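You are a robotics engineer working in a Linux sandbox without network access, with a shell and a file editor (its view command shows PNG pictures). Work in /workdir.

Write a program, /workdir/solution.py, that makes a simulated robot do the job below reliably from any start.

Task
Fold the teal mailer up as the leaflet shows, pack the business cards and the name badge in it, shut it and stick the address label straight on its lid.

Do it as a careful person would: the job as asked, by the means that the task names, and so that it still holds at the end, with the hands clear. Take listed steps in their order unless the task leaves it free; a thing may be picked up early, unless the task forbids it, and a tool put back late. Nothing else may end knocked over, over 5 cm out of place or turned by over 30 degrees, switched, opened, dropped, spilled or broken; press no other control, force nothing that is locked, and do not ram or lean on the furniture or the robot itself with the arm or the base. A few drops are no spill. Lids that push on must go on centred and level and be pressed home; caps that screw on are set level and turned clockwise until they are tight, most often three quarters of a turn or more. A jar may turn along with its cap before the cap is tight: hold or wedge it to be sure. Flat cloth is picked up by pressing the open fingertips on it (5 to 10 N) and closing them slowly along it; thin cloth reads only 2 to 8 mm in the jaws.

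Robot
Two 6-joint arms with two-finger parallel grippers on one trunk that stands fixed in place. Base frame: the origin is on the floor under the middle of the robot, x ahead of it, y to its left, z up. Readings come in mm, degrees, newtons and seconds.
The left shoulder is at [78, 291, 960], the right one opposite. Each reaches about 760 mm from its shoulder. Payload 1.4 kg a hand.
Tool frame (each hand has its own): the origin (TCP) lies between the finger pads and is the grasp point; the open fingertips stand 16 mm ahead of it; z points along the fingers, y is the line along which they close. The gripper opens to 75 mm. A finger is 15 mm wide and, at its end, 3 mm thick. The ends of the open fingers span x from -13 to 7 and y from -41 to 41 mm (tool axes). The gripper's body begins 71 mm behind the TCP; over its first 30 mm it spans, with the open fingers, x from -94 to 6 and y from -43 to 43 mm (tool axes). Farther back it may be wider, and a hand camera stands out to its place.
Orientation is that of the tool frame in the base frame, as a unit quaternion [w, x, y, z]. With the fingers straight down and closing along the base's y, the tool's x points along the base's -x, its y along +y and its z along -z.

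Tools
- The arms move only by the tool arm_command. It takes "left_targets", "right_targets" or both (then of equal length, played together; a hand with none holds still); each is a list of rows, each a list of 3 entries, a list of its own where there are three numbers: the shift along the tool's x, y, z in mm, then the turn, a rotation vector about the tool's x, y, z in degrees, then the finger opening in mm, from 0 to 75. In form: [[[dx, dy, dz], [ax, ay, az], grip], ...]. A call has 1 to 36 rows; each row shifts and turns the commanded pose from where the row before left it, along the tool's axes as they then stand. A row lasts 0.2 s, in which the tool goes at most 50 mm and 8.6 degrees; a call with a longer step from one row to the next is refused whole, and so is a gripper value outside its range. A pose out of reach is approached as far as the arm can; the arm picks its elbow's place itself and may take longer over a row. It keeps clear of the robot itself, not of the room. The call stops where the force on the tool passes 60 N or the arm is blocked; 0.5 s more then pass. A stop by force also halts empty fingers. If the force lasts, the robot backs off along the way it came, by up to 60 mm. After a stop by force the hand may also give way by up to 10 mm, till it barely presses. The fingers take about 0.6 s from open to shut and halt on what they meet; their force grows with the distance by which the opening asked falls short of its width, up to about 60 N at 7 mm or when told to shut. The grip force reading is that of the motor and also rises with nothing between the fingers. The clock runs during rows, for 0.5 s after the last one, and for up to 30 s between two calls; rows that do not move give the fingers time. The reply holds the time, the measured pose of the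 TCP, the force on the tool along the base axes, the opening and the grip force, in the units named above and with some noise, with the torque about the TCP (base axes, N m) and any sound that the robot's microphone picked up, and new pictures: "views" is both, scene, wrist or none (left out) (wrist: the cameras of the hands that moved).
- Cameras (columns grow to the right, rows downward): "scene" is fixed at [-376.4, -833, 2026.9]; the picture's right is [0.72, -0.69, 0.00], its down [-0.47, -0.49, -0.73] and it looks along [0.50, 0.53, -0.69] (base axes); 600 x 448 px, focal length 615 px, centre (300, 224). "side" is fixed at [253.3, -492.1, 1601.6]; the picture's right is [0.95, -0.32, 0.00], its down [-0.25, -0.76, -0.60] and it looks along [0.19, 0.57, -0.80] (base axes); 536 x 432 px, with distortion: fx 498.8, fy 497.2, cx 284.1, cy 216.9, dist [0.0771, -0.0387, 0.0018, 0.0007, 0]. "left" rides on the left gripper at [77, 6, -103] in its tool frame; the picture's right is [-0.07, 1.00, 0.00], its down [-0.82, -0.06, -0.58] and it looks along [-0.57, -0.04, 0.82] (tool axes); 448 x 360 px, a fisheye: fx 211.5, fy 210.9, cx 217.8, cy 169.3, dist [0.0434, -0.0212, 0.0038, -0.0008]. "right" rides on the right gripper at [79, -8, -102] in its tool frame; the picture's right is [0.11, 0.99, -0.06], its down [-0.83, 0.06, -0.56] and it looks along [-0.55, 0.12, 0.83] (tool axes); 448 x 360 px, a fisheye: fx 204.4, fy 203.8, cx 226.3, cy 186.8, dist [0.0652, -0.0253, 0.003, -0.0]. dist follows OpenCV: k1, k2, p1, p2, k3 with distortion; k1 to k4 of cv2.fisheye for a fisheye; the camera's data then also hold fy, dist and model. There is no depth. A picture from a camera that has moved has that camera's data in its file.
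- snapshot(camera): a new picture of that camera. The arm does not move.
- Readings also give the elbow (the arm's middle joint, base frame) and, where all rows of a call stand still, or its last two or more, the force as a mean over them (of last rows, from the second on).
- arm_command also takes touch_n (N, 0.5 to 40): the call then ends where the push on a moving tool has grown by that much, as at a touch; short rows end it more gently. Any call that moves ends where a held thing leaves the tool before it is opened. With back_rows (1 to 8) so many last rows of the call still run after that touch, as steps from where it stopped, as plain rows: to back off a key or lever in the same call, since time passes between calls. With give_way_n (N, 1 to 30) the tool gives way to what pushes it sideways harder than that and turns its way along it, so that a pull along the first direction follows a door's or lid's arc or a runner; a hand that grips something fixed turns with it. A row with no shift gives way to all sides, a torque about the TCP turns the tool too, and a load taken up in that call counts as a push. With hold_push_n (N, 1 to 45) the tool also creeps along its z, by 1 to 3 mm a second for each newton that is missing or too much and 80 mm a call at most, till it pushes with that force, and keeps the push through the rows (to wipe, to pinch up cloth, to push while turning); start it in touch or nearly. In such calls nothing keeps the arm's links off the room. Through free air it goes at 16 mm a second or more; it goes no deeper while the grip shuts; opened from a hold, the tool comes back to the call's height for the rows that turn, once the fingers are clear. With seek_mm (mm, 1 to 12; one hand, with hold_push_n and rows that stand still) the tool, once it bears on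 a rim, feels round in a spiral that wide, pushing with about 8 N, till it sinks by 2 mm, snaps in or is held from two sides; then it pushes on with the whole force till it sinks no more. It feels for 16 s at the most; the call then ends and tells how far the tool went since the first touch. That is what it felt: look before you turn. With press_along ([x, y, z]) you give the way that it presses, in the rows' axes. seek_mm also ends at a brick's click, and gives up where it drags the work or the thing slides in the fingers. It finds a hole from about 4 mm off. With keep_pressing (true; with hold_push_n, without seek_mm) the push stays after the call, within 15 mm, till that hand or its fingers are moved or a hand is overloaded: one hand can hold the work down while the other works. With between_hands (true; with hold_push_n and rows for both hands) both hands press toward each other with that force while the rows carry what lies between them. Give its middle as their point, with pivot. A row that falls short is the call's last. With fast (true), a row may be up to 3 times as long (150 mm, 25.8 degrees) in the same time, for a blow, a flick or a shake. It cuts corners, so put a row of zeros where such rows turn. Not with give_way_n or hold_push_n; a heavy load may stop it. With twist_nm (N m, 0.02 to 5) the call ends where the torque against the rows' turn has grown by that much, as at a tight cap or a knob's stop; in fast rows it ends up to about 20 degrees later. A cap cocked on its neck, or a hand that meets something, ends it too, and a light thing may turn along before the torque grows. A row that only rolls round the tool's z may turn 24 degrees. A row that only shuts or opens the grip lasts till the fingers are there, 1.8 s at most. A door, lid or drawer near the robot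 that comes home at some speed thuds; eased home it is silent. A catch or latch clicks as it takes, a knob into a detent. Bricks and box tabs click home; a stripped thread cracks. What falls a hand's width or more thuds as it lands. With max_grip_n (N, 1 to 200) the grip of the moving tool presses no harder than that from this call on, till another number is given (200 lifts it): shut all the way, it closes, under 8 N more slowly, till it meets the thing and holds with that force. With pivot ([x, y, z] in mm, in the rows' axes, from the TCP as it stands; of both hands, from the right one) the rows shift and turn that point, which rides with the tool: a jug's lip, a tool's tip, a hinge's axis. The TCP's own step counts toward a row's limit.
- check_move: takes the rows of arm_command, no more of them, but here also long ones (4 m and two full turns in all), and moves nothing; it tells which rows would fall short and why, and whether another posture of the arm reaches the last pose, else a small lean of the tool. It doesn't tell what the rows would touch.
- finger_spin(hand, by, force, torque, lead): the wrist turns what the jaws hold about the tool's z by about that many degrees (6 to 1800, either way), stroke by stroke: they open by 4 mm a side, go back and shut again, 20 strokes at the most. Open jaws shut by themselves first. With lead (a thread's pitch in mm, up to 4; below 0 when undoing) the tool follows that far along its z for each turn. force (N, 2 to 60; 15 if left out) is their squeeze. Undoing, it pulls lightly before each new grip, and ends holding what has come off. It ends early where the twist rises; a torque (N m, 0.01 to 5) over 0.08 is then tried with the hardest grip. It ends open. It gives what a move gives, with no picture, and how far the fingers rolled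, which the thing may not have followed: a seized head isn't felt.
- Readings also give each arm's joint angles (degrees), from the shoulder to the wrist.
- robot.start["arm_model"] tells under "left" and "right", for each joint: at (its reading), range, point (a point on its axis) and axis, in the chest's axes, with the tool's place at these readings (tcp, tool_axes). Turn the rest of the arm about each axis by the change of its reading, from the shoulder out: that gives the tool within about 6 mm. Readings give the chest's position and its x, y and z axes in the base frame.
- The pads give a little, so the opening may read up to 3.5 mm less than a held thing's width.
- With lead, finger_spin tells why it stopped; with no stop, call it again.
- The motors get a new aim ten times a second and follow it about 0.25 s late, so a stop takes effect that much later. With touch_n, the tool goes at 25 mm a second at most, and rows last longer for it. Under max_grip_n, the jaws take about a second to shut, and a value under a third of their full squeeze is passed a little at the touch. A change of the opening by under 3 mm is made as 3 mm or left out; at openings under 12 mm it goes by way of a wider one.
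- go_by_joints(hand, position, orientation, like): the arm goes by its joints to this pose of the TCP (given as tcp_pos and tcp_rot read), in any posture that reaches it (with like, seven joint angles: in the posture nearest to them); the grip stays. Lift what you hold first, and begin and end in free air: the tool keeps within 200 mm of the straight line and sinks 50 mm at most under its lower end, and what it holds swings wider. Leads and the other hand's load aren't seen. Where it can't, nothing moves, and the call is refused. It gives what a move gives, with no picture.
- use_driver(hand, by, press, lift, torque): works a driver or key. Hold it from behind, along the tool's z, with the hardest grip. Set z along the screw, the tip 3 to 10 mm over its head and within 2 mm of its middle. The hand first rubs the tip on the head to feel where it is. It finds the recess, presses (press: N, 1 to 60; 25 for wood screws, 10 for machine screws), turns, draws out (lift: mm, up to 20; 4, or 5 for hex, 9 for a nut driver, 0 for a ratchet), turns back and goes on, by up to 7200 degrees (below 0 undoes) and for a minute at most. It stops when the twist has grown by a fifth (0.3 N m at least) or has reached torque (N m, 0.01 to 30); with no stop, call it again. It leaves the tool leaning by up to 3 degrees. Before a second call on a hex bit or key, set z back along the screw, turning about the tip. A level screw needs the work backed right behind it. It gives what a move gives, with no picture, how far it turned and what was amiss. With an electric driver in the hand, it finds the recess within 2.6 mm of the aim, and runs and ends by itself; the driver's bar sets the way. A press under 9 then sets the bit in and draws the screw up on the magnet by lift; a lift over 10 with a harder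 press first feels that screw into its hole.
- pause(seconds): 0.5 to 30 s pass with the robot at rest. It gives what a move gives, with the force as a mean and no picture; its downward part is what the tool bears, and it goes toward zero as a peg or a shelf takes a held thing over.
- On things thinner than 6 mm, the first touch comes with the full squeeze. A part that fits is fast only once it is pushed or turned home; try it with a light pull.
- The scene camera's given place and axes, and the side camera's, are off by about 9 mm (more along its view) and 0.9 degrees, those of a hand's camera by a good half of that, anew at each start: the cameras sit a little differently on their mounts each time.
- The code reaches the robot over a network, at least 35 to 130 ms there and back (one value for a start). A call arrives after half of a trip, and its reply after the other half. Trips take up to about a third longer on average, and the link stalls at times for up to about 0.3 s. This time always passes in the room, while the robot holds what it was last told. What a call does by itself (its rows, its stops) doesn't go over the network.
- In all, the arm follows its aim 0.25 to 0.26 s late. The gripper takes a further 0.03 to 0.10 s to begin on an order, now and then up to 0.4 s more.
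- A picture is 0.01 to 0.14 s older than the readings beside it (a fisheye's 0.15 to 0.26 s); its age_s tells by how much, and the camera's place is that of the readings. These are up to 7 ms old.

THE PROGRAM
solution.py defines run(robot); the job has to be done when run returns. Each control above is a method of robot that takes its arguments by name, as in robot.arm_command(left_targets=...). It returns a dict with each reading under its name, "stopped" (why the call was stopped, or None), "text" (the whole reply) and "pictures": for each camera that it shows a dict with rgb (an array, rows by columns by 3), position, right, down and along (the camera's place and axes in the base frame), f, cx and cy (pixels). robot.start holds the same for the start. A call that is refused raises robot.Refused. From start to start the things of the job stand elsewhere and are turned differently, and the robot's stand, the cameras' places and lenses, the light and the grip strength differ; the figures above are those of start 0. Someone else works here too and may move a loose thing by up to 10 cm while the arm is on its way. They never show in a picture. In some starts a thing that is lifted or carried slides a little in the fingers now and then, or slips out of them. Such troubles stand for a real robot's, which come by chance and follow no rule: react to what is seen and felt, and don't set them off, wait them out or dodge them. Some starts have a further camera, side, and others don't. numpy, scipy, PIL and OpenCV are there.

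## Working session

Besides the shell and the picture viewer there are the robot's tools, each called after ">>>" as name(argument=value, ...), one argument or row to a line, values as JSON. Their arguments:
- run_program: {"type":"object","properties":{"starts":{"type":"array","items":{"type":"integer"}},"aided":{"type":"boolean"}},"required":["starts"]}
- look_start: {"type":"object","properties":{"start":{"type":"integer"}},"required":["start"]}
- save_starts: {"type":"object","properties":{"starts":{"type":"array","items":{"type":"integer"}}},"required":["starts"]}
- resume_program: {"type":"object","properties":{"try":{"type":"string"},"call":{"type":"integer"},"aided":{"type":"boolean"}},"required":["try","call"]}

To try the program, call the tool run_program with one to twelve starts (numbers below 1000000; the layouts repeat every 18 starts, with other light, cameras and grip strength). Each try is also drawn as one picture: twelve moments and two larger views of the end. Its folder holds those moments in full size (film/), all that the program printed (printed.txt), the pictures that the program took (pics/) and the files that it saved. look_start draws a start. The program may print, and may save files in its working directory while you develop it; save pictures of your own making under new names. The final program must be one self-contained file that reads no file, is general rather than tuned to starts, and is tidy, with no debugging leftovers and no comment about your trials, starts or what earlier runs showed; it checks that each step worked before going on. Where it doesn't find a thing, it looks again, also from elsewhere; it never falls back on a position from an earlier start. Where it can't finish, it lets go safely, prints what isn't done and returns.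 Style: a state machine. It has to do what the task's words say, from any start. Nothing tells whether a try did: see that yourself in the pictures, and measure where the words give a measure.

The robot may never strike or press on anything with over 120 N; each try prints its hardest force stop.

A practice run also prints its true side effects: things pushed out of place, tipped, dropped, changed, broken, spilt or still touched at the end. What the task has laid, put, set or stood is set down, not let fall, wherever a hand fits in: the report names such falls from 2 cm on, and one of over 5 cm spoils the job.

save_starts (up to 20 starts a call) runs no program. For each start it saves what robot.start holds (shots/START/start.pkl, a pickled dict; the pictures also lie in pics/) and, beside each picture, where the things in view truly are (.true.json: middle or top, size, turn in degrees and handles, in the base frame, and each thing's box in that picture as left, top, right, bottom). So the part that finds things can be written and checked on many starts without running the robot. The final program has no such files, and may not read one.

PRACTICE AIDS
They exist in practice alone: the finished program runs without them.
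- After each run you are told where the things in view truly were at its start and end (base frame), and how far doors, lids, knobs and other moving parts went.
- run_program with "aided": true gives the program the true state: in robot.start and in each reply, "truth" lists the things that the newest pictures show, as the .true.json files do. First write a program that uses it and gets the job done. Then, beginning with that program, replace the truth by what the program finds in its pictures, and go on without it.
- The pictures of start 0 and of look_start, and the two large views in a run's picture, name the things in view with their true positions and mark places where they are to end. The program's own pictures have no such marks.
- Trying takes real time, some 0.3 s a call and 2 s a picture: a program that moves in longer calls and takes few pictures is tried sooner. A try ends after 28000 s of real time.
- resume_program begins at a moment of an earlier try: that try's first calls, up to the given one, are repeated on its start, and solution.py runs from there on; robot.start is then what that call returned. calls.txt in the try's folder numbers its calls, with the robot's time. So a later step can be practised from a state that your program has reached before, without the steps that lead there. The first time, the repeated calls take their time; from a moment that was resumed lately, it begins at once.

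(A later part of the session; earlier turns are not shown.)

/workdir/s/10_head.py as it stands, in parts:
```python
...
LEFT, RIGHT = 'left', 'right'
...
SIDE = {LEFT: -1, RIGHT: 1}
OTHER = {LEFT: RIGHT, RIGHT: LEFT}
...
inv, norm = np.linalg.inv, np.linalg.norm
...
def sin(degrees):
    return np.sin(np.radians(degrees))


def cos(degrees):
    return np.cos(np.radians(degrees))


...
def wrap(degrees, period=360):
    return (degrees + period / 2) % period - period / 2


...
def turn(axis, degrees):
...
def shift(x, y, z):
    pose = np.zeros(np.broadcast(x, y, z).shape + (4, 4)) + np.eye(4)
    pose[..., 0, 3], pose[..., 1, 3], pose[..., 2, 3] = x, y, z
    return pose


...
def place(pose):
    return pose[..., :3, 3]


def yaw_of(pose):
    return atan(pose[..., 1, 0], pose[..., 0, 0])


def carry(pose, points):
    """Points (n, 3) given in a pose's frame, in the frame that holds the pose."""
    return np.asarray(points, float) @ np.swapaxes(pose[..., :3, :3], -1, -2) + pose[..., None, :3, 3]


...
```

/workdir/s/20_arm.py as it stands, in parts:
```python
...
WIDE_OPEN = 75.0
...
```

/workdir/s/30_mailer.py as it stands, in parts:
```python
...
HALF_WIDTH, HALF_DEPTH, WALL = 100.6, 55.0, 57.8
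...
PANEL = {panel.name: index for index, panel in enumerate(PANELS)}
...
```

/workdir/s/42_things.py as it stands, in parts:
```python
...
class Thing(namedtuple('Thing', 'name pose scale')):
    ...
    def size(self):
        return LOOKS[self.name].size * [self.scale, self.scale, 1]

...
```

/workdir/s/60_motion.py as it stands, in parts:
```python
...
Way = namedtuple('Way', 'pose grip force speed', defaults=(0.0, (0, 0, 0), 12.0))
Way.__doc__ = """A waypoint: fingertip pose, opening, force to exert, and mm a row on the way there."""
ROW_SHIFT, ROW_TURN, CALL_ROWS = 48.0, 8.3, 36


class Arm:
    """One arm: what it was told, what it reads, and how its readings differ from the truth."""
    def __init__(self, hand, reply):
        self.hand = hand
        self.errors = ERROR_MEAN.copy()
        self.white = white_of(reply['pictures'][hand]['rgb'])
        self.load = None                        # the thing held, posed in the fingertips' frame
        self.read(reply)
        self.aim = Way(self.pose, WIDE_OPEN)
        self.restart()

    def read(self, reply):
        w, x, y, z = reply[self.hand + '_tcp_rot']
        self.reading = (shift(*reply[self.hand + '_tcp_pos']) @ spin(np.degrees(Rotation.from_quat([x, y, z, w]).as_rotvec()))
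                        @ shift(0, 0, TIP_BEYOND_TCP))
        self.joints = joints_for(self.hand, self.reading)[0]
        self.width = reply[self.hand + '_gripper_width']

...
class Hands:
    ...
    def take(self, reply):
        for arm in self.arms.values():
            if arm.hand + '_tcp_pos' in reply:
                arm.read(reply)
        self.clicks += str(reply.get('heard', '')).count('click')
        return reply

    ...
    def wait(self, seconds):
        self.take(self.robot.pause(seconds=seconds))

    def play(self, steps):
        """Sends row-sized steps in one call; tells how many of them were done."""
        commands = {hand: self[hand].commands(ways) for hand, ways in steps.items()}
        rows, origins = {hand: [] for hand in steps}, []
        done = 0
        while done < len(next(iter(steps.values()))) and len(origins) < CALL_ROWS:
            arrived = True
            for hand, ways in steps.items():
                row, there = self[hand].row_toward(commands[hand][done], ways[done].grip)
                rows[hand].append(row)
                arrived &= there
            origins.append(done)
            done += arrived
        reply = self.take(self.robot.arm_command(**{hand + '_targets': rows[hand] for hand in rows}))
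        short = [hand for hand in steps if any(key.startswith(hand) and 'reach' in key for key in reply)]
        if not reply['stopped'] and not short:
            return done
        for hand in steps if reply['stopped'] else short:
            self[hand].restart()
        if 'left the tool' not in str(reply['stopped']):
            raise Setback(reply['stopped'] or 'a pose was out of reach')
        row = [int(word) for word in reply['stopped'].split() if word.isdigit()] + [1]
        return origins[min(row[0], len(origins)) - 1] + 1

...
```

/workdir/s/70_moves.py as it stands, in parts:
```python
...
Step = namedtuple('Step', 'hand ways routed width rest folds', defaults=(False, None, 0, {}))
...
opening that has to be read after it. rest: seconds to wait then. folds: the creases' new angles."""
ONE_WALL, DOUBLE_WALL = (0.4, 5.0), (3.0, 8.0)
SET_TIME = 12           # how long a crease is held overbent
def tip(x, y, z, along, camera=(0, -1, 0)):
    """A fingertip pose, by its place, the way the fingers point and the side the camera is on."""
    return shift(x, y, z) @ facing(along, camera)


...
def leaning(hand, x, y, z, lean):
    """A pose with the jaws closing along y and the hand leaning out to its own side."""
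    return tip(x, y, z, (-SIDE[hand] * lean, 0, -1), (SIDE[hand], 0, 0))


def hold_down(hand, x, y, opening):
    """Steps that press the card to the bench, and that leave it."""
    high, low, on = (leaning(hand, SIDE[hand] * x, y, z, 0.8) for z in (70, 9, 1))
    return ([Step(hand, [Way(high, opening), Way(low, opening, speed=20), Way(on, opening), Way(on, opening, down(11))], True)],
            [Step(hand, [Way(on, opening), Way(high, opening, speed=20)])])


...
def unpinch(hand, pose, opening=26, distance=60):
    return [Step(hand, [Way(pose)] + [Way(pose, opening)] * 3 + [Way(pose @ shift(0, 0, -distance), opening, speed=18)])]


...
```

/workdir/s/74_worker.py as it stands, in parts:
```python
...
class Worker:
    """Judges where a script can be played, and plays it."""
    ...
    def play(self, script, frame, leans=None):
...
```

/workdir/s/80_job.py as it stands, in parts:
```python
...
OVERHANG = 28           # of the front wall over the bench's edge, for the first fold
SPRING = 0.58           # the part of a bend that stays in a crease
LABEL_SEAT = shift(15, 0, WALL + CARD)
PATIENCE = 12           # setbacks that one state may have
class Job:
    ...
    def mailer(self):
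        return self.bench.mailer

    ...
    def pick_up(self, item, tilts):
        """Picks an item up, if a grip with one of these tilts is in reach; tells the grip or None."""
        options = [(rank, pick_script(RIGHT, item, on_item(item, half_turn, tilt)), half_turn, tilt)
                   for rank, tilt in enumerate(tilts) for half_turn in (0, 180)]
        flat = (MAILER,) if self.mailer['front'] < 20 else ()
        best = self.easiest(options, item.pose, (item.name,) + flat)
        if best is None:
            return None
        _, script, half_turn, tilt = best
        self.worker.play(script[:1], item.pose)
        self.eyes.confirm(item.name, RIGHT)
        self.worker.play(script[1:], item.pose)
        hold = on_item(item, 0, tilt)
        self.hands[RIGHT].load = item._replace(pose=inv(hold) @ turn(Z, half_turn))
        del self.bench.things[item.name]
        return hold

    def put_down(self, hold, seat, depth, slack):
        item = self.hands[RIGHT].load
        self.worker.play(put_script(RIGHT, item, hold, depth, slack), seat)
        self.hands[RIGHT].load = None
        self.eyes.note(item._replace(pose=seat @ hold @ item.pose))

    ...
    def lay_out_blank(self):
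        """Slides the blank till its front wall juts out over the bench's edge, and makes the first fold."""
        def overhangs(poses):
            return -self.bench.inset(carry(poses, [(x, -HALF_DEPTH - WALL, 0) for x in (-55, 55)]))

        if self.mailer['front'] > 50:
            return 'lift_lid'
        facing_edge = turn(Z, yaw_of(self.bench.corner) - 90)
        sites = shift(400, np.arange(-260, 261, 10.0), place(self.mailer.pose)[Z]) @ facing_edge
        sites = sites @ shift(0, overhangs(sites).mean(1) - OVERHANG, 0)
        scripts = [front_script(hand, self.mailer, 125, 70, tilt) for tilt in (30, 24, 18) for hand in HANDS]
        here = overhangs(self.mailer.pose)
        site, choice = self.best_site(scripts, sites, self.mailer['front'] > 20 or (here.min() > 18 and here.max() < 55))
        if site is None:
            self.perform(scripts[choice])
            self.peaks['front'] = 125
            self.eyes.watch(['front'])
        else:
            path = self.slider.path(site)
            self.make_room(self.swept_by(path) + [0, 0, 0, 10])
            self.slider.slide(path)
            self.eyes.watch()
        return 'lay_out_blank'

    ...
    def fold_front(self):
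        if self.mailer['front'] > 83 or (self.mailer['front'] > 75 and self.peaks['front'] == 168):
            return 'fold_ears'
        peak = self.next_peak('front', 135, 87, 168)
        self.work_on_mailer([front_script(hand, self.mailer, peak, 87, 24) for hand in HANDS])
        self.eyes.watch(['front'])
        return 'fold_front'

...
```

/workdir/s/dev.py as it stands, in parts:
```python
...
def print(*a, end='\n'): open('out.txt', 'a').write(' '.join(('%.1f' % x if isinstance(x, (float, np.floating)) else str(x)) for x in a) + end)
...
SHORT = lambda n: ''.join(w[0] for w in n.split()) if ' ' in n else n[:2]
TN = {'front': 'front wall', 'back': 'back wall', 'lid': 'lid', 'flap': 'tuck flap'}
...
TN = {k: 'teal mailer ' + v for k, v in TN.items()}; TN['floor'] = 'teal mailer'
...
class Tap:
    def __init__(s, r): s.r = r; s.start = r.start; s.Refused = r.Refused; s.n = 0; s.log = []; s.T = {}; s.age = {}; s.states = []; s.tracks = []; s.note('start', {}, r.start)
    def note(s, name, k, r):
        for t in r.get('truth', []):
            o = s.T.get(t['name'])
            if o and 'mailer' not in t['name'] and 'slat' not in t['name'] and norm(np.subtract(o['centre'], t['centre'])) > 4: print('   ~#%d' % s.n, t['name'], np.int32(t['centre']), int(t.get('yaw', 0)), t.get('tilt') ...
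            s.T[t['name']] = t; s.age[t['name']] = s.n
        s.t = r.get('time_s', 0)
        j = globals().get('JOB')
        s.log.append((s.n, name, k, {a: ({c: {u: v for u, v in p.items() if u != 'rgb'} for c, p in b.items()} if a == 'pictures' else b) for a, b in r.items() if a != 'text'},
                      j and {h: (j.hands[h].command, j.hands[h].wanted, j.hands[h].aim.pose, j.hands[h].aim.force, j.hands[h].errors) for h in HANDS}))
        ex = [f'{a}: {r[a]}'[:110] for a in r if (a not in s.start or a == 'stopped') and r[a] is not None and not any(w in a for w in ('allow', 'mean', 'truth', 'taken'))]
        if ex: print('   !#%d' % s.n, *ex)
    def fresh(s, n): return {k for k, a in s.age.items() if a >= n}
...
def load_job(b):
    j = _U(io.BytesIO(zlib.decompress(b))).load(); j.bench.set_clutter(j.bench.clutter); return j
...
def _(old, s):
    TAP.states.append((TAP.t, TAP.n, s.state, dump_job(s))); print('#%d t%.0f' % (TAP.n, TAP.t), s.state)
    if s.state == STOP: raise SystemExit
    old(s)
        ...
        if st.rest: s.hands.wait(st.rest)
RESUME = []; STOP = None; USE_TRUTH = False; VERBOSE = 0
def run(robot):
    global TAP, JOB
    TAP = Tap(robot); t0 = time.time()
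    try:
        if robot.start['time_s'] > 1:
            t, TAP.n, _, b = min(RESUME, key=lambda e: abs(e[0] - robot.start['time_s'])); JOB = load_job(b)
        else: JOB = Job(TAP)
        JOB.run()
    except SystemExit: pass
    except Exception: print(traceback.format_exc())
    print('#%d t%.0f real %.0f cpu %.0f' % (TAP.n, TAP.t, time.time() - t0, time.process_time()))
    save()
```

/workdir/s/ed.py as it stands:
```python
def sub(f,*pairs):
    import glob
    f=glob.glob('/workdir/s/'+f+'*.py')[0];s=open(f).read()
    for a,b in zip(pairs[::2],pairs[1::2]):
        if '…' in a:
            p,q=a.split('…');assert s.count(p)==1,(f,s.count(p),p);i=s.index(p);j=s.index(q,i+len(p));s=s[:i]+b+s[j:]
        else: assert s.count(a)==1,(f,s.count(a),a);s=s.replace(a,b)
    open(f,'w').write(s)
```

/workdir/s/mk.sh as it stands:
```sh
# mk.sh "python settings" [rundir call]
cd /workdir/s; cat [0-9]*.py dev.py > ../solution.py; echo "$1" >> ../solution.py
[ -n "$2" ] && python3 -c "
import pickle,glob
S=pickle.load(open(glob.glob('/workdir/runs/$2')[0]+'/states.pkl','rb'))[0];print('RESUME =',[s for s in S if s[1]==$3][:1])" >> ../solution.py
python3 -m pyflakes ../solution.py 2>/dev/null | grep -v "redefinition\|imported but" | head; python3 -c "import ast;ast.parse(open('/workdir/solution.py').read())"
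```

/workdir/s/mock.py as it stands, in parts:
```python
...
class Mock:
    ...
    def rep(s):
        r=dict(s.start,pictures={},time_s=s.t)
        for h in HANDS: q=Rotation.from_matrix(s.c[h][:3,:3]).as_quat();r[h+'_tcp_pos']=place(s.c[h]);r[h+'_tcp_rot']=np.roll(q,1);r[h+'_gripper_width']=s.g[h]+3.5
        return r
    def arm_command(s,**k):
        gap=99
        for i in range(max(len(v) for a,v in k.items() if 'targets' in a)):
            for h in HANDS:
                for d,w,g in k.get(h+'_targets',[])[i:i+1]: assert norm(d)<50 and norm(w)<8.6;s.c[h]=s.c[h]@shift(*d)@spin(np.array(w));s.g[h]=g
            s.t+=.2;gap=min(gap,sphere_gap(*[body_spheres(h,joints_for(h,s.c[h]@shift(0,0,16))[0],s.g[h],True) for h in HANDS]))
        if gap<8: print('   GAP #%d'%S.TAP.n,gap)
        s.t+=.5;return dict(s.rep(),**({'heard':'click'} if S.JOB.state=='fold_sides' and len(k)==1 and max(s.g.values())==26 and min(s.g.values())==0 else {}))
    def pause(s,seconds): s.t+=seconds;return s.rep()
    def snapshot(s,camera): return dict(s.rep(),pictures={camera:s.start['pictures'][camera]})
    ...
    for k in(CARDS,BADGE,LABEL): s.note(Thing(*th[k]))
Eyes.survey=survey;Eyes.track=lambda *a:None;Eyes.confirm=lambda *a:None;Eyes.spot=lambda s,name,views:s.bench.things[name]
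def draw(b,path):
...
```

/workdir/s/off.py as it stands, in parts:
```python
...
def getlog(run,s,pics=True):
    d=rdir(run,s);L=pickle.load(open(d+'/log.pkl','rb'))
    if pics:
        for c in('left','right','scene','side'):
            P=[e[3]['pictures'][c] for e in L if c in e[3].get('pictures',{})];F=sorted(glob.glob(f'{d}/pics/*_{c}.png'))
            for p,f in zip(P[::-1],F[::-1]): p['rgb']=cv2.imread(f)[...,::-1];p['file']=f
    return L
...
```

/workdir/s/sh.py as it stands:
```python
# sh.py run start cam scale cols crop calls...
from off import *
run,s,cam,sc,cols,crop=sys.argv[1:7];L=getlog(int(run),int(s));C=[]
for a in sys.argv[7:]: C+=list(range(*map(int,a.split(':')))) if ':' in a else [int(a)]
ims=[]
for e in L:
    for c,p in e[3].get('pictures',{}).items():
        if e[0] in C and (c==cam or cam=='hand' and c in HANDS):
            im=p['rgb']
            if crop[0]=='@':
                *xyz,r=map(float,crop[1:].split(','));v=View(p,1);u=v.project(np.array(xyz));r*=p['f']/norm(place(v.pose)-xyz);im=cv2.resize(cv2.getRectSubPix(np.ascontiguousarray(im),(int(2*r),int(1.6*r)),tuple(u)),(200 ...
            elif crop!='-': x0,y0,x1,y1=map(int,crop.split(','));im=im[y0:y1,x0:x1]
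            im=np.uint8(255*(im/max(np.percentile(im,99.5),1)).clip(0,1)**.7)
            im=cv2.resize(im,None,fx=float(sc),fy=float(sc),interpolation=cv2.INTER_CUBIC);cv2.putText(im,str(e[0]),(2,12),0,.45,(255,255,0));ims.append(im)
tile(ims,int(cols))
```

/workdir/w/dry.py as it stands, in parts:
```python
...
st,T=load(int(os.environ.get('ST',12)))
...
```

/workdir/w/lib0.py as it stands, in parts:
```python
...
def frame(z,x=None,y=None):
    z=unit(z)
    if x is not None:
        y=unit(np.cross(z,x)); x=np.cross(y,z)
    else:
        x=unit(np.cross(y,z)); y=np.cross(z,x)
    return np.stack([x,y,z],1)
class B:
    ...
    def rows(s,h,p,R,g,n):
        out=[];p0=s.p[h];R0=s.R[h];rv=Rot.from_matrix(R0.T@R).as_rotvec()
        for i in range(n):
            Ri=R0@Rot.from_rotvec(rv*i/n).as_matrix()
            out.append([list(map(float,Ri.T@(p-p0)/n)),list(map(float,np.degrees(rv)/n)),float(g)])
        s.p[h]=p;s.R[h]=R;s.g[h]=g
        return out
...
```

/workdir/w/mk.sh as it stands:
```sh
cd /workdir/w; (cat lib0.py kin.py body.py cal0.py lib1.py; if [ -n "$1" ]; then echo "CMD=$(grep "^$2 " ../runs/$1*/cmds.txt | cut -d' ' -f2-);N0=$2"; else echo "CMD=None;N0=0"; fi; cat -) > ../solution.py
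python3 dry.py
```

```bash
cd /workdir/s; python3 - <<'E'
from ed import sub
sub('70',"def front_script(…def under_flap",'''def first_fold_script(hand, mailer, tilt, peak=122):
    """The tilted jaws shut on the front wall's edge, which stands it up, and then twist it on."""
    depth = min(25, (WIDE_OPEN * sin(tilt) - 8) / cos(tilt))

    def at(angle, opening=0.0, out=0.0, above=0.0):
        edge = place(shift(SIDE[hand] * 48, -HALF_DEPTH - out, above) @ turn(X, -angle) @ shift(0, -WALL, 0))
        pose = shift(*edge) @ turn(X, min(tilt, 90 - angle)) @ leaning(hand, 0, opening / 2, -depth, 0.45)
        return Way(pose, opening, speed=12 if out else 4 if opening else 7)

    start, rest = np.clip(mailer['front'], 0, 80 - tilt), SPRING * (peak - 8)
    angles = np.linspace(start, 90 - tilt, 7)
    wide = min(depth / np.tan(np.radians(start + tilt)) + 20, WIDE_OPEN)
    shut = [at(angle, depth / np.tan(np.radians(angle + tilt))) for angle in np.repeat(angles, 3)]
    return [Step(hand, [at(start, wide, 10, 50), at(start, wide, 10)] + shut + shut[-1:], True, SLANTED_WALL),
            Step(hand, [at(angle) for angle in np.linspace(90 - tilt, peak, 7)], width=SLANTED_WALL, rest=SET_TIME),
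            Step(hand, [at(angle) for angle in np.linspace(peak, rest, 5)], folds={'front': rest})] + unpinch(hand, at(rest).pose)


def front_script(hand, mailer, peak, rest):
    """A fingertip bends the front wall over, while the other hand holds the blank."""
    def at(angle, above=0.0):
        point = shift(SIDE[hand] * 20, -HALF_DEPTH, above) @ turn(X, -angle) @ shift(0, -40, -3)
        return Way(tip(*place(point), (-SIDE[hand] * 0.45, 0.3, -1), (SIDE[hand], 0, 0)), speed=10)

    hold, leave = hold_down(OTHER[hand], 75, 28, 30)
    start = mailer['front'] - 32
    return hold + [Step(hand, [at(start, 55)] + [at(a) for a in np.linspace(start, peak, 10)], True, rest=SET_TIME),
                   Step(hand, [at(a) for a in np.linspace(peak, rest - 30, 5)] + [at(rest - 30, 50)], folds={'front': rest})] + leave


''',"ONE_WALL, DOUBLE_WALL = (0.4, 5.0), (3.0, 8.0)","ONE_WALL, SLANTED_WALL, DOUBLE_WALL = (0.4, 5.0), (0.4, 9.0), (3.0, 8.0)\nSPRING = 0.58           # the part of a bend that stays in a crease")
sub('80',"SPRING = 0.58           # the part of a bend that stays in a crease\n","",
 "front_script(hand, self.mailer, 125, 70, tilt)","first_fold_script(hand, self.mailer, tilt)","front_script(hand, self.mailer, peak, 87, 24)","front_script(hand, self.mailer, peak, 87)")
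# gentle grip
sub('60',"        self.load = None   ","        self.squeeze = FULL_SQUEEZE\n        self.load = None   ","ROW_SHIFT, ROW_TURN, CALL_ROWS = 48.0, 8.3, 36","ROW_SHIFT, ROW_TURN, CALL_ROWS = 48.0, 8.3, 36\nFULL_SQUEEZE, GENTLE_SQUEEZE = 200, 5",
"        reply = self.take(self.robot.arm_command(**{hand + '_targets': rows[hand] for hand in rows}))","        reply = self.take(self.robot.arm_command(max_grip_n=min(self[hand].squeeze for hand in rows),\n                                                 **{hand + '_targets': rows[hand] for hand in rows}))")
sub('72',"    wide, tight = min(width + 22…def seat_in",'''    wide, near = min(width + 22, WIDE_OPEN), width + 5
    return [Step(hand, [Way(shift(0, 0, 45) @ hold, wide)], True),
            Step(hand, [Way(hold, wide, speed=10)] * 2 + [Way(hold, near)] * 2),
            Step(hand, [Way(hold)] * 6 + [Way(shift(0, 0, 45) @ hold)], width=(width - 6, width + 5))]


def put_script(hand, item, hold, depth, slack):
    width = item.size[Y]
    loose, low = width + slack, shift(0, 0, 2.5) @ hold
    return [Step(hand, [Way(shift(0, 0, depth) @ hold @ shift(0, 0, -8))], True, (width - 6, width + 5)),
            Step(hand, [Way(shift(0, 0, depth / 2) @ hold), Way(low, speed=8), Way(low)] + [Way(low, loose)] * 4
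                 + [Way(shift(0, 0, depth - 15) @ hold @ shift(0, 0, -20), loose)])]


''')
sub('80',"        self.worker.play(script[1:], item.pose)\n","        self.hands[RIGHT].squeeze = GENTLE_SQUEEZE\n        self.worker.play(script[1:], item.pose)\n",
"        self.hands[RIGHT].load = None\n        self.eyes.note","        self.hands[RIGHT].load, self.hands[RIGHT].squeeze = None, FULL_SQUEEZE\n        self.eyes.note")
sub('dev',"s.t = r.get('time_s', 0)","s.t = r['time_s'] if 'time_s' in r else s.t",
"t, TAP.n, _, b = min(RESUME, key=lambda e: abs(e[0] - robot.start['time_s'])); JOB = load_job(b)","TAP.t, TAP.n, _, b = RESUME[0]; JOB = load_job(b); exec(PATCH, globals())",
"if robot.start['time_s'] > 1:","if RESUME:","RESUME = [];","RESUME = []; PATCH = '';","s.n = 0; s.log","s.n = 0; s.t = 0; s.log",
"    if s.state == STOP: raise SystemExit","    if s.state == STOP or len(TAP.states) > LIMIT: raise SystemExit","STOP = None;","STOP = None; LIMIT = 999;")
sub('mock',"r[h+'_gripper_width']=s.g[h]+3.5","r[h+'_gripper_width']=s.g[h]+3.5","Eyes.survey=survey;","op=Worker.play;Worker.play=lambda s,sc,*a:op(s,[x._replace(width=None) for x in sc],*a)\nEyes.survey=survey;","len(k)==1","len(k)==2")
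E
sed -i 's/\[:1\])" >>/[-1:])" >>/' mk.sh
sh mk.sh "USE_TRUTH=True;VERBOSE=1;STOP='fold_ears';LIMIT=8;PATCH='Arm.squeeze=200'" 046_start4 194
```

```text
(no output)
```

>>> resume_program(
  try="046_start4",
  call=194,
  aided=true,
)

```text
start 4: the program ran to its end; ended at 337 s after 2 calls; force stops 0; side effects: post badge broken; picture: runs/047_start4/film.png
truly, at the start (base frame, mm): teal mailer middle [520.0, 123.0, 744.0], turned 138.0 degrees; business cards middle [620.0, -277.0, 753.0], turned 52.0 degrees; teal mailer inside top [518.0, 120.0, 745.0], turned 138.0 degrees; name badge middle [436.0, -241.0, 751.0], turned -79.0 degrees; address label middle [640.0, 306.0, 818.0], turned -50.0 degrees; teal mailer right back ear middle [374.0, 143.0, 744.0], turned to 0.0 degrees (shut 90.0, open 0.0); teal mailer right lid wing middle [323.0, 73.0, 744.0], turned to 0.0 degrees (shut 90.0, open 0.0); teal mailer right inner wall middle [377.0, 251.0, 744.0], turned to 0.0 degrees (shut 90.0, open 0.0); teal mailer right wall top middle [400.0, 230.0, 744.0], turned to 0.0 degrees (shut 90.0, open 0.0); teal mailer right outer wall middle [423.0, 210.0, 744.0], turned to 0.0 degrees (shut 90.0, open 0.0); teal mailer lid middle [409.0, -1.0, 744.0], turned to -0.0 degrees (shut 90.0, open 0.0); teal mailer back wall middle [464.0, 60.0, 744.0], turned to -0.0 degrees (shut 90.0, open 0.0); teal mailer tuck flap middle [356.0, -61.0, 744.0], turned to -0.0 degrees (shut 90.0, open 0.0); teal mailer right front ear middle [483.0, 266.0, 744.0], turned to -0.0 degrees (shut 90.0, open 0.0); name slat middle [517.0, -468.0, 760.0], turned -83.0 degrees; teal mailer front wall middle [576.0, 186.0, 744.0], turned to 0.0 degrees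 (shut 90.0, open 0.0)
truly, at the end (base frame, mm): teal mailer middle [437.0, -6.0, 745.0], turned -92.0 degrees; business cards middle [620.0, -277.0, 753.0], turned 52.0 degrees; teal mailer inside top [441.0, -6.0, 746.0], turned -92.0 degrees; name badge middle [470.0, -300.0, 751.0], turned 0.0 degrees; address label middle [640.0, 306.0, 818.0], turned -50.0 degrees; teal mailer front wall middle [353.0, -3.0, 744.0], turned to -1.0 degrees (shut 90.0, open 0.0); teal mailer left front ear middle [359.0, 119.0, 745.0], turned to 1.3 degrees (shut 90.0, open 0.0); teal mailer left outer wall middle [441.0, 124.0, 745.0], turned to -0.2 degrees (shut 90.0, open 0.0); teal mailer left wall top middle [442.0, 155.0, 744.0], turned to 0.1 degrees (shut 90.0, open 0.0); teal mailer left inner wall middle [443.0, 186.0, 744.0], turned to 0.0 degrees (shut 90.0, open 0.0); teal mailer right back ear middle [514.0, -132.0, 745.0], turned to 1.0 degrees (shut 90.0, open 0.0); teal mailer left back ear middle [523.0, 113.0, 744.0], turned to 0.0 degrees (shut 90.0, open 0.0); teal mailer back wall middle [521.0, -9.0, 744.0], turned to -0.1 degrees (shut 90.0, open 0.0); teal mailer right lid wing middle [601.0, -126.0, 744.0], turned to 0.5 degrees (shut 90.0, open 0.0); teal mailer right front ear middle [350.0, -126.0, 744.0], turned to 0.2 degrees (shut 90.0, open 0.0); teal mailer right outer wall middle [432.0, -136.0, 745.0], turned to 0.4 degrees (shut 90.0, open 0.0)
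truly, parts that move: teal mailer right back ear turns from 90 (shut) to 0 (open) degrees: 0 at the start, 0 to 1 on the way, 1 at the end; teal mailer right lid wing turns from 90 (shut) to 0 (open) degrees: 0 at the start, 0 to 0.5 on the way, 0.5 at the end; teal mailer right inner wall turns from 90 (shut) to 0 (open) degrees: 0 at the start, 0 to 0 on the way, 0 at the end; teal mailer right wall top turns from 90 (shut) to 0 (open) degrees: 0 at the start, 0 to 0 on the way, 0 at the end; teal mailer right outer wall turns from 90 (shut) to 0 (open) degrees: 0 at the start, 0 to 0.4 on the way, 0.4 at the end; teal mailer lid turns from 90 (shut) to 0 (open) degrees: -0 at the start, -0 to 0.1 on the way, 0 at the end; teal mailer back wall turns from 90 (shut) to 0 (open) degrees: -0 at the start, -0.1 to -0 on the way, -0.1 at the end; teal mailer tuck flap turns from 90 (shut) to 0 (open) degrees: -0 at the start, -0 to -0 on the way, 0 at the end
```

```bash
cd /workdir/runs; cat 047_start4/out.txt | cut -c1-250; cd ../s; python3 - <<'E'
from off import *
L=getlog(47,4,False);L0=getlog(46,4,False)
for e in L0[190:198]+L: print(e[0],e[1],{k:len(v) if type(v)==list else v for k,v in e[2].items()},[e[3].get(k) for k in('time_s','left_tcp_pos','right_tcp_pos','stopped')])
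E
sed -n 190,198p ../runs/046_start4/calls.txt
```

```text
#194 t0 lay_out_blank
    site 0 [433.2  -7.1 745.9] -92.1 1.8 [ 1.8  2.   5.8  6.   9.8 10. ]
    leans {'l': -6}
lay_out_blank: the left hand does not hold what it should
#196 t337 real 8 cpu 1
190 arm_command {'left_targets': 5, 'right_targets': 5} [317.1, [355.8, 159.1, 808.3], [567.2, -94.3, 808.6], None]
191 arm_command {'left_targets': 14} [320.7, [521.6, 151.9, 894.4], [568.2, -94.7, 809.9], None]
192 snapshot {'camera': 'left'} [None, None, None, None]
193 arm_command {'right_targets': 10} [323.6, [521.6, 151.9, 894.4], [529.1, -114.0, 918.0], None]
194 snapshot {'camera': 'right'} [None, None, None, None]
195 arm_command {'right_targets': 16} [327.9, [521.6, 151.9, 894.4], [469.2, -70.4, 826.1], None]
196 arm_command {'right_targets': 1} [328.7, [521.6, 151.9, 894.4], [468.9, -70.4, 827.6], None]
197 arm_command {'right_targets': 9} [331.1, [521.6, 151.9, 894.4], [466.5, -71.2, 760.1], None]
0 start {} [323.7, [521.6, 151.8, 894.6], [528.9, -113.6, 918.4], None]
195 arm_command {'max_grip_n': 200, 'left_targets': 24} [329.5, [346.2, 57.4, 796.8], [528.9, -113.6, 918.4], None]
196 arm_command {'max_grip_n': 200, 'left_targets': 35} [337.1, [357.2, 56.0, 780.6], [528.9, -113.6, 918.4], None]
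190 317.1 s arm_command
191 320.7 s arm_command
192 320.7 s snapshot
193 323.6 s arm_command
194 323.7 s snapshot
195 327.9 s arm_command
196 328.7 s arm_command
197 331.1 s arm_command
198 331.2 s snapshot
```

```bash
cd /workdir/s; python3 - <<'E'
from ed import sub
sub('dev',"    global FILM\n    for st in script:…RESUME =",'''    on = VERBOSE and (VERBOSE == 1 or JOB.state in VERBOSE)
    if on and CHUNK: script = [st._replace(ways=st.ways[k:k + CHUNK], routed=st.routed and k == 0, **({} if k + CHUNK >= len(st.ways) else dict(width=None, rest=0, folds={}))) for st in script for k in range(0, len(st.ways), CHUNK)]
    for st in script:
        try: old(s, [st._replace(rest=0)], frame, leans)
        finally:
            a = s.hands[st.hand]; o = ''
            if on:
                n = TAP.n + 1
                for c in CAMS: TAP.snapshot(camera={'own': st.hand, 'other': OTHER[st.hand]}.get(c, c))
                if TAP.T:
                    f = TAP.T['teal mailer']
                    o = 'M%d,%d/%d/%d ' % (*carry(inv(s.bench.mailer.pose) @ JOB.eyes.G, [f['centre']])[0, :2].round(), round(wrap(f['yaw'] + yaw_of(JOB.eyes.G) - yaw_of(s.bench.mailer.pose))), f['tilt']) + ' '.join('%s=%.0f' % (SHORT(k), TAP.T[TN[k]]['now']) for k in PANEL if k != 'floor' and TN[k] in TAP.fresh(n) and abs(TAP.T[TN[k]]['now'] - s.bench.mailer[k]) > 3)
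                print('     .%d' % TAP.n, st.hand[0], 'e%d,%d,%d' % tuple((place(a.pose - a.aim.pose) @ frame[:3, :3]).round()), 'w%.1f' % a.width, o)
        if st.rest: s.hands.wait(st.rest)
CHUNK = 0; CAMS = ('scene',)
''')
E
sh mk.sh "USE_TRUTH=True;VERBOSE=1;CHUNK=3;CAMS=('own','other');STOP='fold_ears';LIMIT=1;PATCH='Arm.squeeze=200'" 046_start4 194
```

```text
(no output)
```

>>> resume_program(
  try="046_start4",
  call=194,
  aided=true,
)

```text
start 4: the program ran to its end; ended at 343 s after 25 calls; force stops 0; side effects: post badge broken; picture: runs/048_start4/film.png
truly, at the start (base frame, mm): teal mailer middle [520.0, 123.0, 744.0], turned 138.0 degrees; business cards middle [620.0, -277.0, 753.0], turned 52.0 degrees; teal mailer inside top [518.0, 120.0, 745.0], turned 138.0 degrees; name badge middle [436.0, -241.0, 751.0], turned -79.0 degrees; address label middle [640.0, 306.0, 818.0], turned -50.0 degrees; teal mailer right back ear middle [374.0, 143.0, 744.0], turned to 0.0 degrees (shut 90.0, open 0.0); teal mailer right lid wing middle [323.0, 73.0, 744.0], turned to 0.0 degrees (shut 90.0, open 0.0); teal mailer right inner wall middle [377.0, 251.0, 744.0], turned to 0.0 degrees (shut 90.0, open 0.0); teal mailer right wall top middle [400.0, 230.0, 744.0], turned to 0.0 degrees (shut 90.0, open 0.0); teal mailer right outer wall middle [423.0, 210.0, 744.0], turned to 0.0 degrees (shut 90.0, open 0.0); teal mailer lid middle [409.0, -1.0, 744.0], turned to -0.0 degrees (shut 90.0, open 0.0); teal mailer back wall middle [464.0, 60.0, 744.0], turned to -0.0 degrees (shut 90.0, open 0.0); teal mailer tuck flap middle [356.0, -61.0, 744.0], turned to -0.0 degrees (shut 90.0, open 0.0); teal mailer right front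 ear middle [483.0, 266.0, 744.0], turned to -0.0 degrees (shut 90.0, open 0.0); name slat middle [517.0, -468.0, 760.0], turned -83.0 degrees; teal mailer front wall middle [576.0, 186.0, 744.0], turned to 0.0 degrees (shut 90.0, open 0.0)
truly, at the end (base frame, mm): teal mailer middle [439.0, -5.0, 745.0], turned -93.0 degrees; business cards middle [620.0, -277.0, 753.0], turned 52.0 degrees; teal mailer inside top [443.0, -5.0, 746.0], turned -93.0 degrees; name badge middle [470.0, -300.0, 751.0], turned 0.0 degrees; address label middle [640.0, 306.0, 818.0], turned -50.0 degrees; teal mailer front wall middle [355.0, -1.0, 744.0], turned to -1.0 degrees (shut 90.0, open 0.0); teal mailer left front ear middle [362.0, 121.0, 745.0], turned to 1.3 degrees (shut 90.0, open 0.0); teal mailer left outer wall middle [445.0, 125.0, 745.0], turned to -0.5 degrees (shut 90.0, open 0.0); teal mailer left wall top middle [446.0, 156.0, 745.0], turned to 0.1 degrees (shut 90.0, open 0.0); teal mailer left inner wall middle [448.0, 187.0, 744.0], turned to 0.0 degrees (shut 90.0, open 0.0); teal mailer right back ear middle [515.0, -131.0, 745.0], turned to 1.0 degrees (shut 90.0, open 0.0); teal mailer right front ear middle [350.0, -124.0, 744.0], turned to 0.3 degrees (shut 90.0, open 0.0); teal mailer right lid wing middle [601.0, -127.0, 744.0], turned to 0.4 degrees (shut 90.0, open 0.0); teal mailer back wall middle [523.0, -9.0, 745.0], turned to -0.1 degrees (shut 90.0, open 0.0); teal mailer left back ear middle [527.0, 113.0, 745.0], turned to 0.0 degrees (shut 90.0, open 0.0); teal mailer right outer wall middle [432.0, -135.0, 744.0], turned to 0.3 degrees (shut 90.0, open 0.0)
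truly, parts that move: teal mailer right back ear turns from 90 (shut) to 0 (open) degrees: 0 at the start, 0 to 1 on the way, 1 at the end; teal mailer right lid wing turns from 90 (shut) to 0 (open) degrees: 0 at the start, 0 to 0.4 on the way, 0.4 at the end; teal mailer right inner wall turns from 90 (shut) to 0 (open) degrees: 0 at the start, 0 to 0 on the way, 0 at the end; teal mailer right wall top turns from 90 (shut) to 0 (open) degrees: 0 at the start, 0 to 0 on the way, 0 at the end; teal mailer right outer wall turns from 90 (shut) to 0 (open) degrees: 0 at the start, 0 to 0.4 on the way, 0.3 at the end; teal mailer lid turns from 90 (shut) to 0 (open) degrees: -0 at the start, -1 to -0 on the way, -1 at the end; teal mailer back wall turns from 90 (shut) to 0 (open) degrees: -0 at the start, -2 to -0 on the way, -0.1 at the end; teal mailer tuck flap turns from 90 (shut) to 0 (open) degrees: -0 at the start, -0 to -0 on the way, 0 at the end
```

```bash
cd /workdir/s; cat ../runs/048_start4/out.txt | cut -c1-250; python3 sh.py 48 4 left 1.5 4 120,120,330,300 195:230
```

```text
#194 t0 lay_out_blank
    site 0 [433.2  -7.1 745.9] -92.1 1.8 [ 1.8  2.   5.8  6.   9.8 10. ]
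    leans {'l': -6}
     .198 l e7,-1,14 w43.9 M4,-6/2/27 fr=-4
     .201 l e9,1,7 w30.1 M5,-3/1/26 fr=-5
     .204 l e9,0,4 w21.4 M4,6/0/5 fr=-5
     .207 l e1,-1,-2 w14.3 M3,9/-1/0 
     .210 l e2,1,1 w8.5 M3,9/-1/0 
     .213 l e1,1,0 w5.1 M3,9/-1/0 
     .216 l e0,0,-1 w0.0 M3,9/-1/0 
     .219 l e0,0,-1 w0.0 M3,9/-1/0 
lay_out_blank: the left hand does not hold what it should
#219 t343 real 19 cpu 1
```

View /workdir/w/a.png

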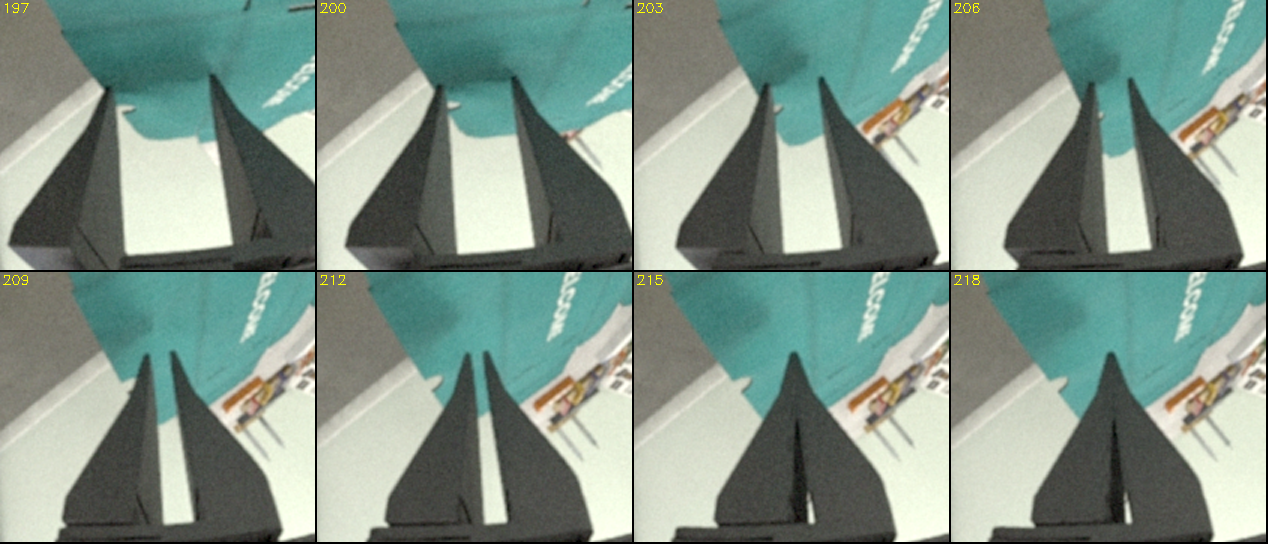

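```bash
cd /workdir/s; python3 - <<'E'
from ed import sub
sub('70',"    def at(angle, opening=0.0, out=0.0, above=0.0):…    start, rest = np.clip",'''    def at(angle, opening=0.0, out=0.0, back=0.0):
        edge = place(shift(SIDE[hand] * 48, -HALF_DEPTH - out, 0) @ turn(X, -angle) @ shift(0, -WALL, 0))
        pose = shift(*edge) @ turn(X, min(tilt, 90 - angle)) @ leaning(hand, 0, opening / 2, back - depth, 0.45)
        return Way(pose, opening, speed=12 if out else 4 if opening else 7)

''',"[at(start, wide, 10, 50), at(start, wide, 10)]","[at(start, wide, 11, depth + 20), at(start, wide, 11), at(start, wide - 8, 1)]")
E
sh mk.sh "USE_TRUTH=True;VERBOSE=1;CHUNK=6;CAMS=('scene',);STOP='fold_ears';LIMIT=9;PATCH='Arm.squeeze=200'" 046_start4 194
```

```text
(no output)
```

>>> resume_program(
  try="046_start4",
  call=194,
  aided=true,
)

```text
start 4: the program ran to its end; ended at 397 s after 41 calls; force stops 0; side effects: post badge broken; picture: runs/049_start4/film.png
truly, at the start (base frame, mm): teal mailer middle [520.0, 123.0, 744.0], turned 138.0 degrees; business cards middle [620.0, -277.0, 753.0], turned 52.0 degrees; teal mailer inside top [518.0, 120.0, 745.0], turned 138.0 degrees; name badge middle [436.0, -241.0, 751.0], turned -79.0 degrees; address label middle [640.0, 306.0, 818.0], turned -50.0 degrees; teal mailer right back ear middle [374.0, 143.0, 744.0], turned to 0.0 degrees (shut 90.0, open 0.0); teal mailer right lid wing middle [323.0, 73.0, 744.0], turned to 0.0 degrees (shut 90.0, open 0.0); teal mailer right inner wall middle [377.0, 251.0, 744.0], turned to 0.0 degrees (shut 90.0, open 0.0); teal mailer right wall top middle [400.0, 230.0, 744.0], turned to 0.0 degrees (shut 90.0, open 0.0); teal mailer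 right outer wall middle [423.0, 210.0, 744.0], turned to 0.0 degrees (shut 90.0, open 0.0); teal mailer lid middle [409.0, -1.0, 744.0], turned to -0.0 degrees (shut 90.0, open 0.0); teal mailer back wall middle [464.0, 60.0, 744.0], turned to -0.0 degrees (shut 90.0, open 0.0); teal mailer tuck flap middle [356.0, -61.0, 744.0], turned to -0.0 degrees (shut 90.0, open 0.0); teal mailer right front ear middle [483.0, 266.0, 744.0], turned to -0.0 degrees (shut 90.0, open 0.0); name slat middle [517.0, -468.0, 760.0], turned -83.0 degrees; teal mailer front wall middle [576.0, 186.0, 744.0], turned to 0.0 degrees (shut 90.0, open 0.0)
truly, at the end (base frame, mm): teal mailer middle [433.0, -5.0, 744.0], turned -91.0 degrees; business cards middle [619.0, -279.0, 753.0], turned 52.0 degrees; teal mailer inside top [437.0, -5.0, 745.0], turned -91.0 degrees; name badge middle [470.0, -300.0, 751.0], turned 0.0 degrees; address label middle [640.0, 306.0, 818.0], turned -50.0 degrees; teal mailer right lid wing middle [599.0, -122.0, 744.0], turned to 0.4 degrees (shut 90.0, open 0.0); name slat middle [631.0, -453.0, 760.0], turned -83.0 degrees; name slat middle [668.0, -449.0, 760.0], turned -83.0 degrees; slat holder middle [612.0, -456.0, 750.0], turned -83.0 degrees; name slat middle [593.0, -458.0, 760.0], turned -83.0 degrees; name slat middle [706.0, -444.0, 760.0], turned -83.0 degrees; name slat middle [555.0, -463.0, 760.0], turned -83.0 degrees; teal mailer right back ear middle [513.0, -129.0, 745.0], turned to 0.9 degrees (shut 90.0, open 0.0); name slat middle [517.0, -468.0, 760.0], turned -83.0 degrees; teal mailer right inner wall middle [430.0, -197.0, 745.0], turned to -0.0 degrees (shut 90.0, open 0.0); teal mailer right wall top middle [430.0,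 -166.0, 745.0], turned to -0.0 degrees (shut 90.0, open 0.0)
truly, parts that move: teal mailer right back ear turns from 90 (shut) to 0 (open) degrees: 0 at the start, 0 to 1 on the way, 0.9 at the end; teal mailer right lid wing turns from 90 (shut) to 0 (open) degrees: 0 at the start, 0 to 0.4 on the way, 0.4 at the end; teal mailer right inner wall turns from 90 (shut) to 0 (open) degrees: 0 at the start, 0 to 0 on the way, -0 at the end; teal mailer right wall top turns from 90 (shut) to 0 (open) degrees: 0 at the start, 0 to 0 on the way, -0 at the end; teal mailer right outer wall turns from 90 (shut) to 0 (open) degrees: 0 at the start, 0 to 0.6 on the way, 0.6 at the end; teal mailer lid turns from 90 (shut) to 0 (open) degrees: -0 at the start, -0 to -0 on the way, -0 at the end; teal mailer back wall turns from 90 (shut) to 0 (open) degrees: -0 at the start, -0 to 2 on the way, -0 at the end; teal mailer tuck flap turns from 90 (shut) to 0 (open) degrees: -0 at the start, -0 to -0 on the way, 0 at the end
```

```bash
cd /workdir/s; cat > o.sh <<'E'
# o.sh run [lines] : compact logs
for d in /workdir/runs/$(printf %03d ${1%%_*})_start$(echo $1 | grep _ | cut -d_ -f2 | grep . || echo '*'); do echo "== ${d##*/}"; grep -v "leans {'.': 0\(, '.': 0\)*}" $d/out.txt | grep -v "${3:-zzzz}" | sed -n "${2:-p}" | cut -c1-170 | sed 's/  */ /g;s/\. / /g;s/\.\]/]/g' ; done
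E
sh o.sh 49
```

```text
== 049_start4
#194 t0 lay_out_blank
 site 0 [433.2 -7.1 745.9] -92.1 1.8 [ 1.8 2 5.8 6 9.8 10 ]
 leans {'l': -6}
 .197 l e2,3,3 w43.2 M2,4/0/0 
 .199 l e3,7,7 w20.7 M0,10/2/2 fr=18
 !#200 stopped: stopped in row 3 (left hand): the held thing left the tool; the commanded pose is now the measured on stopped in row 3 (left hand): the held thing left 
 !#201 stopped: stopped in row 3 (left hand): the held thing left the tool; the commanded pose is now the measured on stopped in row 3 (left hand): the held thing left 
 .203 l e3,6,6 w9.4 M0,8/2/2 fr=32
 !#204 stopped: stopped in row 2 (left hand): the held thing left the tool; the commanded pose is now the measured on stopped in row 2 (left hand): the held thing left 
 .206 l e4,5,5 w1.6 M3,6/1/2 fr=57
 .208 l e4,5,5 w1.6 M3,6/1/2 fr=57
 .210 l e5,5,4 w1.6 M6,5/0/0 fr=110
 .212 l e4,3,4 w1.6 M5,1/-1/0 fr=120
 .215 l e5,2,3 w1.6 M3,3/1/0 
 .217 l e0,-1,0 w25.5 M3,3/1/0 
 T 436,-10,746/-91 fr=66
#221 t374 lay_out_blank
#221 t374 lift_lid
 site 0 [436.2 -9.7 745.9] -91.5 0.0 [0 2]
 easiest 3 1.0 1
 .228 r e1,-2,-5 w74.3 M0,0/0/0 
 .231 r e-2,1,-1 w65.3 M0,0/0/0 
 .233 r e-2,1,-1 w60.0 M0,0/0/0 
 !#234 stopped: stopped in row 4 (right hand): the held thing left the tool; the commanded pose is now the measured o stopped in row 4 (right hand): the held thing left
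 .235 r e0,0,0 w46.5 M0,0/0/0 
lift_lid: the right hand does not hold what it should
#235 t396 real 77 cpu 2
```

```bash
cd /workdir/s; python3 - <<'E'
from off import *
L=getlog(49,4,False)
for e in L:
    if e[0] in range(226,236) and 'right_tcp_pos' in e[3]:
        a=Arm.__new__(Arm);a.hand=RIGHT;a.errors=e[4][RIGHT][4];a.read(e[3])
        print(e[0],e[2].get('max_grip_n'),[round(r[2]) for r in e[2]['right_targets']],e[3]['time_s'],a.width,e[3]['right_gripper_force'],place(a.pose),a.pose[:3,2],a.pose[:3,1])
print([t for t in L[0][3]['truth'] if 'cards' in t['name']])
E
python3 sh.py 49 4 scene 2 4 @620,-277,770,70 228:236
```

```text
226 200 [75] 388.5 74.3 0.0 [ 624.78 -281.54  794.69] [ 0.32  0.39 -0.87] [-0.78  0.63 -0.  ]
227 200 [75] 389.3 74.3 0.1 [ 622.12 -281.93  791.66] [ 0.31  0.39 -0.87] [-0.78  0.63  0.  ]
230 5 [75, 75, 75, 75, 75, 75, 66, 66] 392.3 65.3 0.0 [ 625.67 -281.61  750.52] [ 0.32  0.39 -0.86] [-0.78  0.63 -0.01]
232 5 [0, 0, 0, 0, 0, 0] 394.4 60.0 3.3 [ 625.62 -281.47  750.51] [ 0.32  0.39 -0.86] [-0.78  0.63 -0.  ]
234 5 [0, 0, 0, 0] 396.5 46.5 0.1 [ 624.87 -281.45  798.42] [ 0.32  0.39 -0.86] [-0.78  0.63 -0.  ]
[{'name': 'business cards', 'centre': [620.0, -277.0, 753.0], 'size': [97.0, 60.0, 19.0], 'yaw': 52.0, 'tilt': 0, 'foot_top_z': [743.0, 762.0]}]
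```

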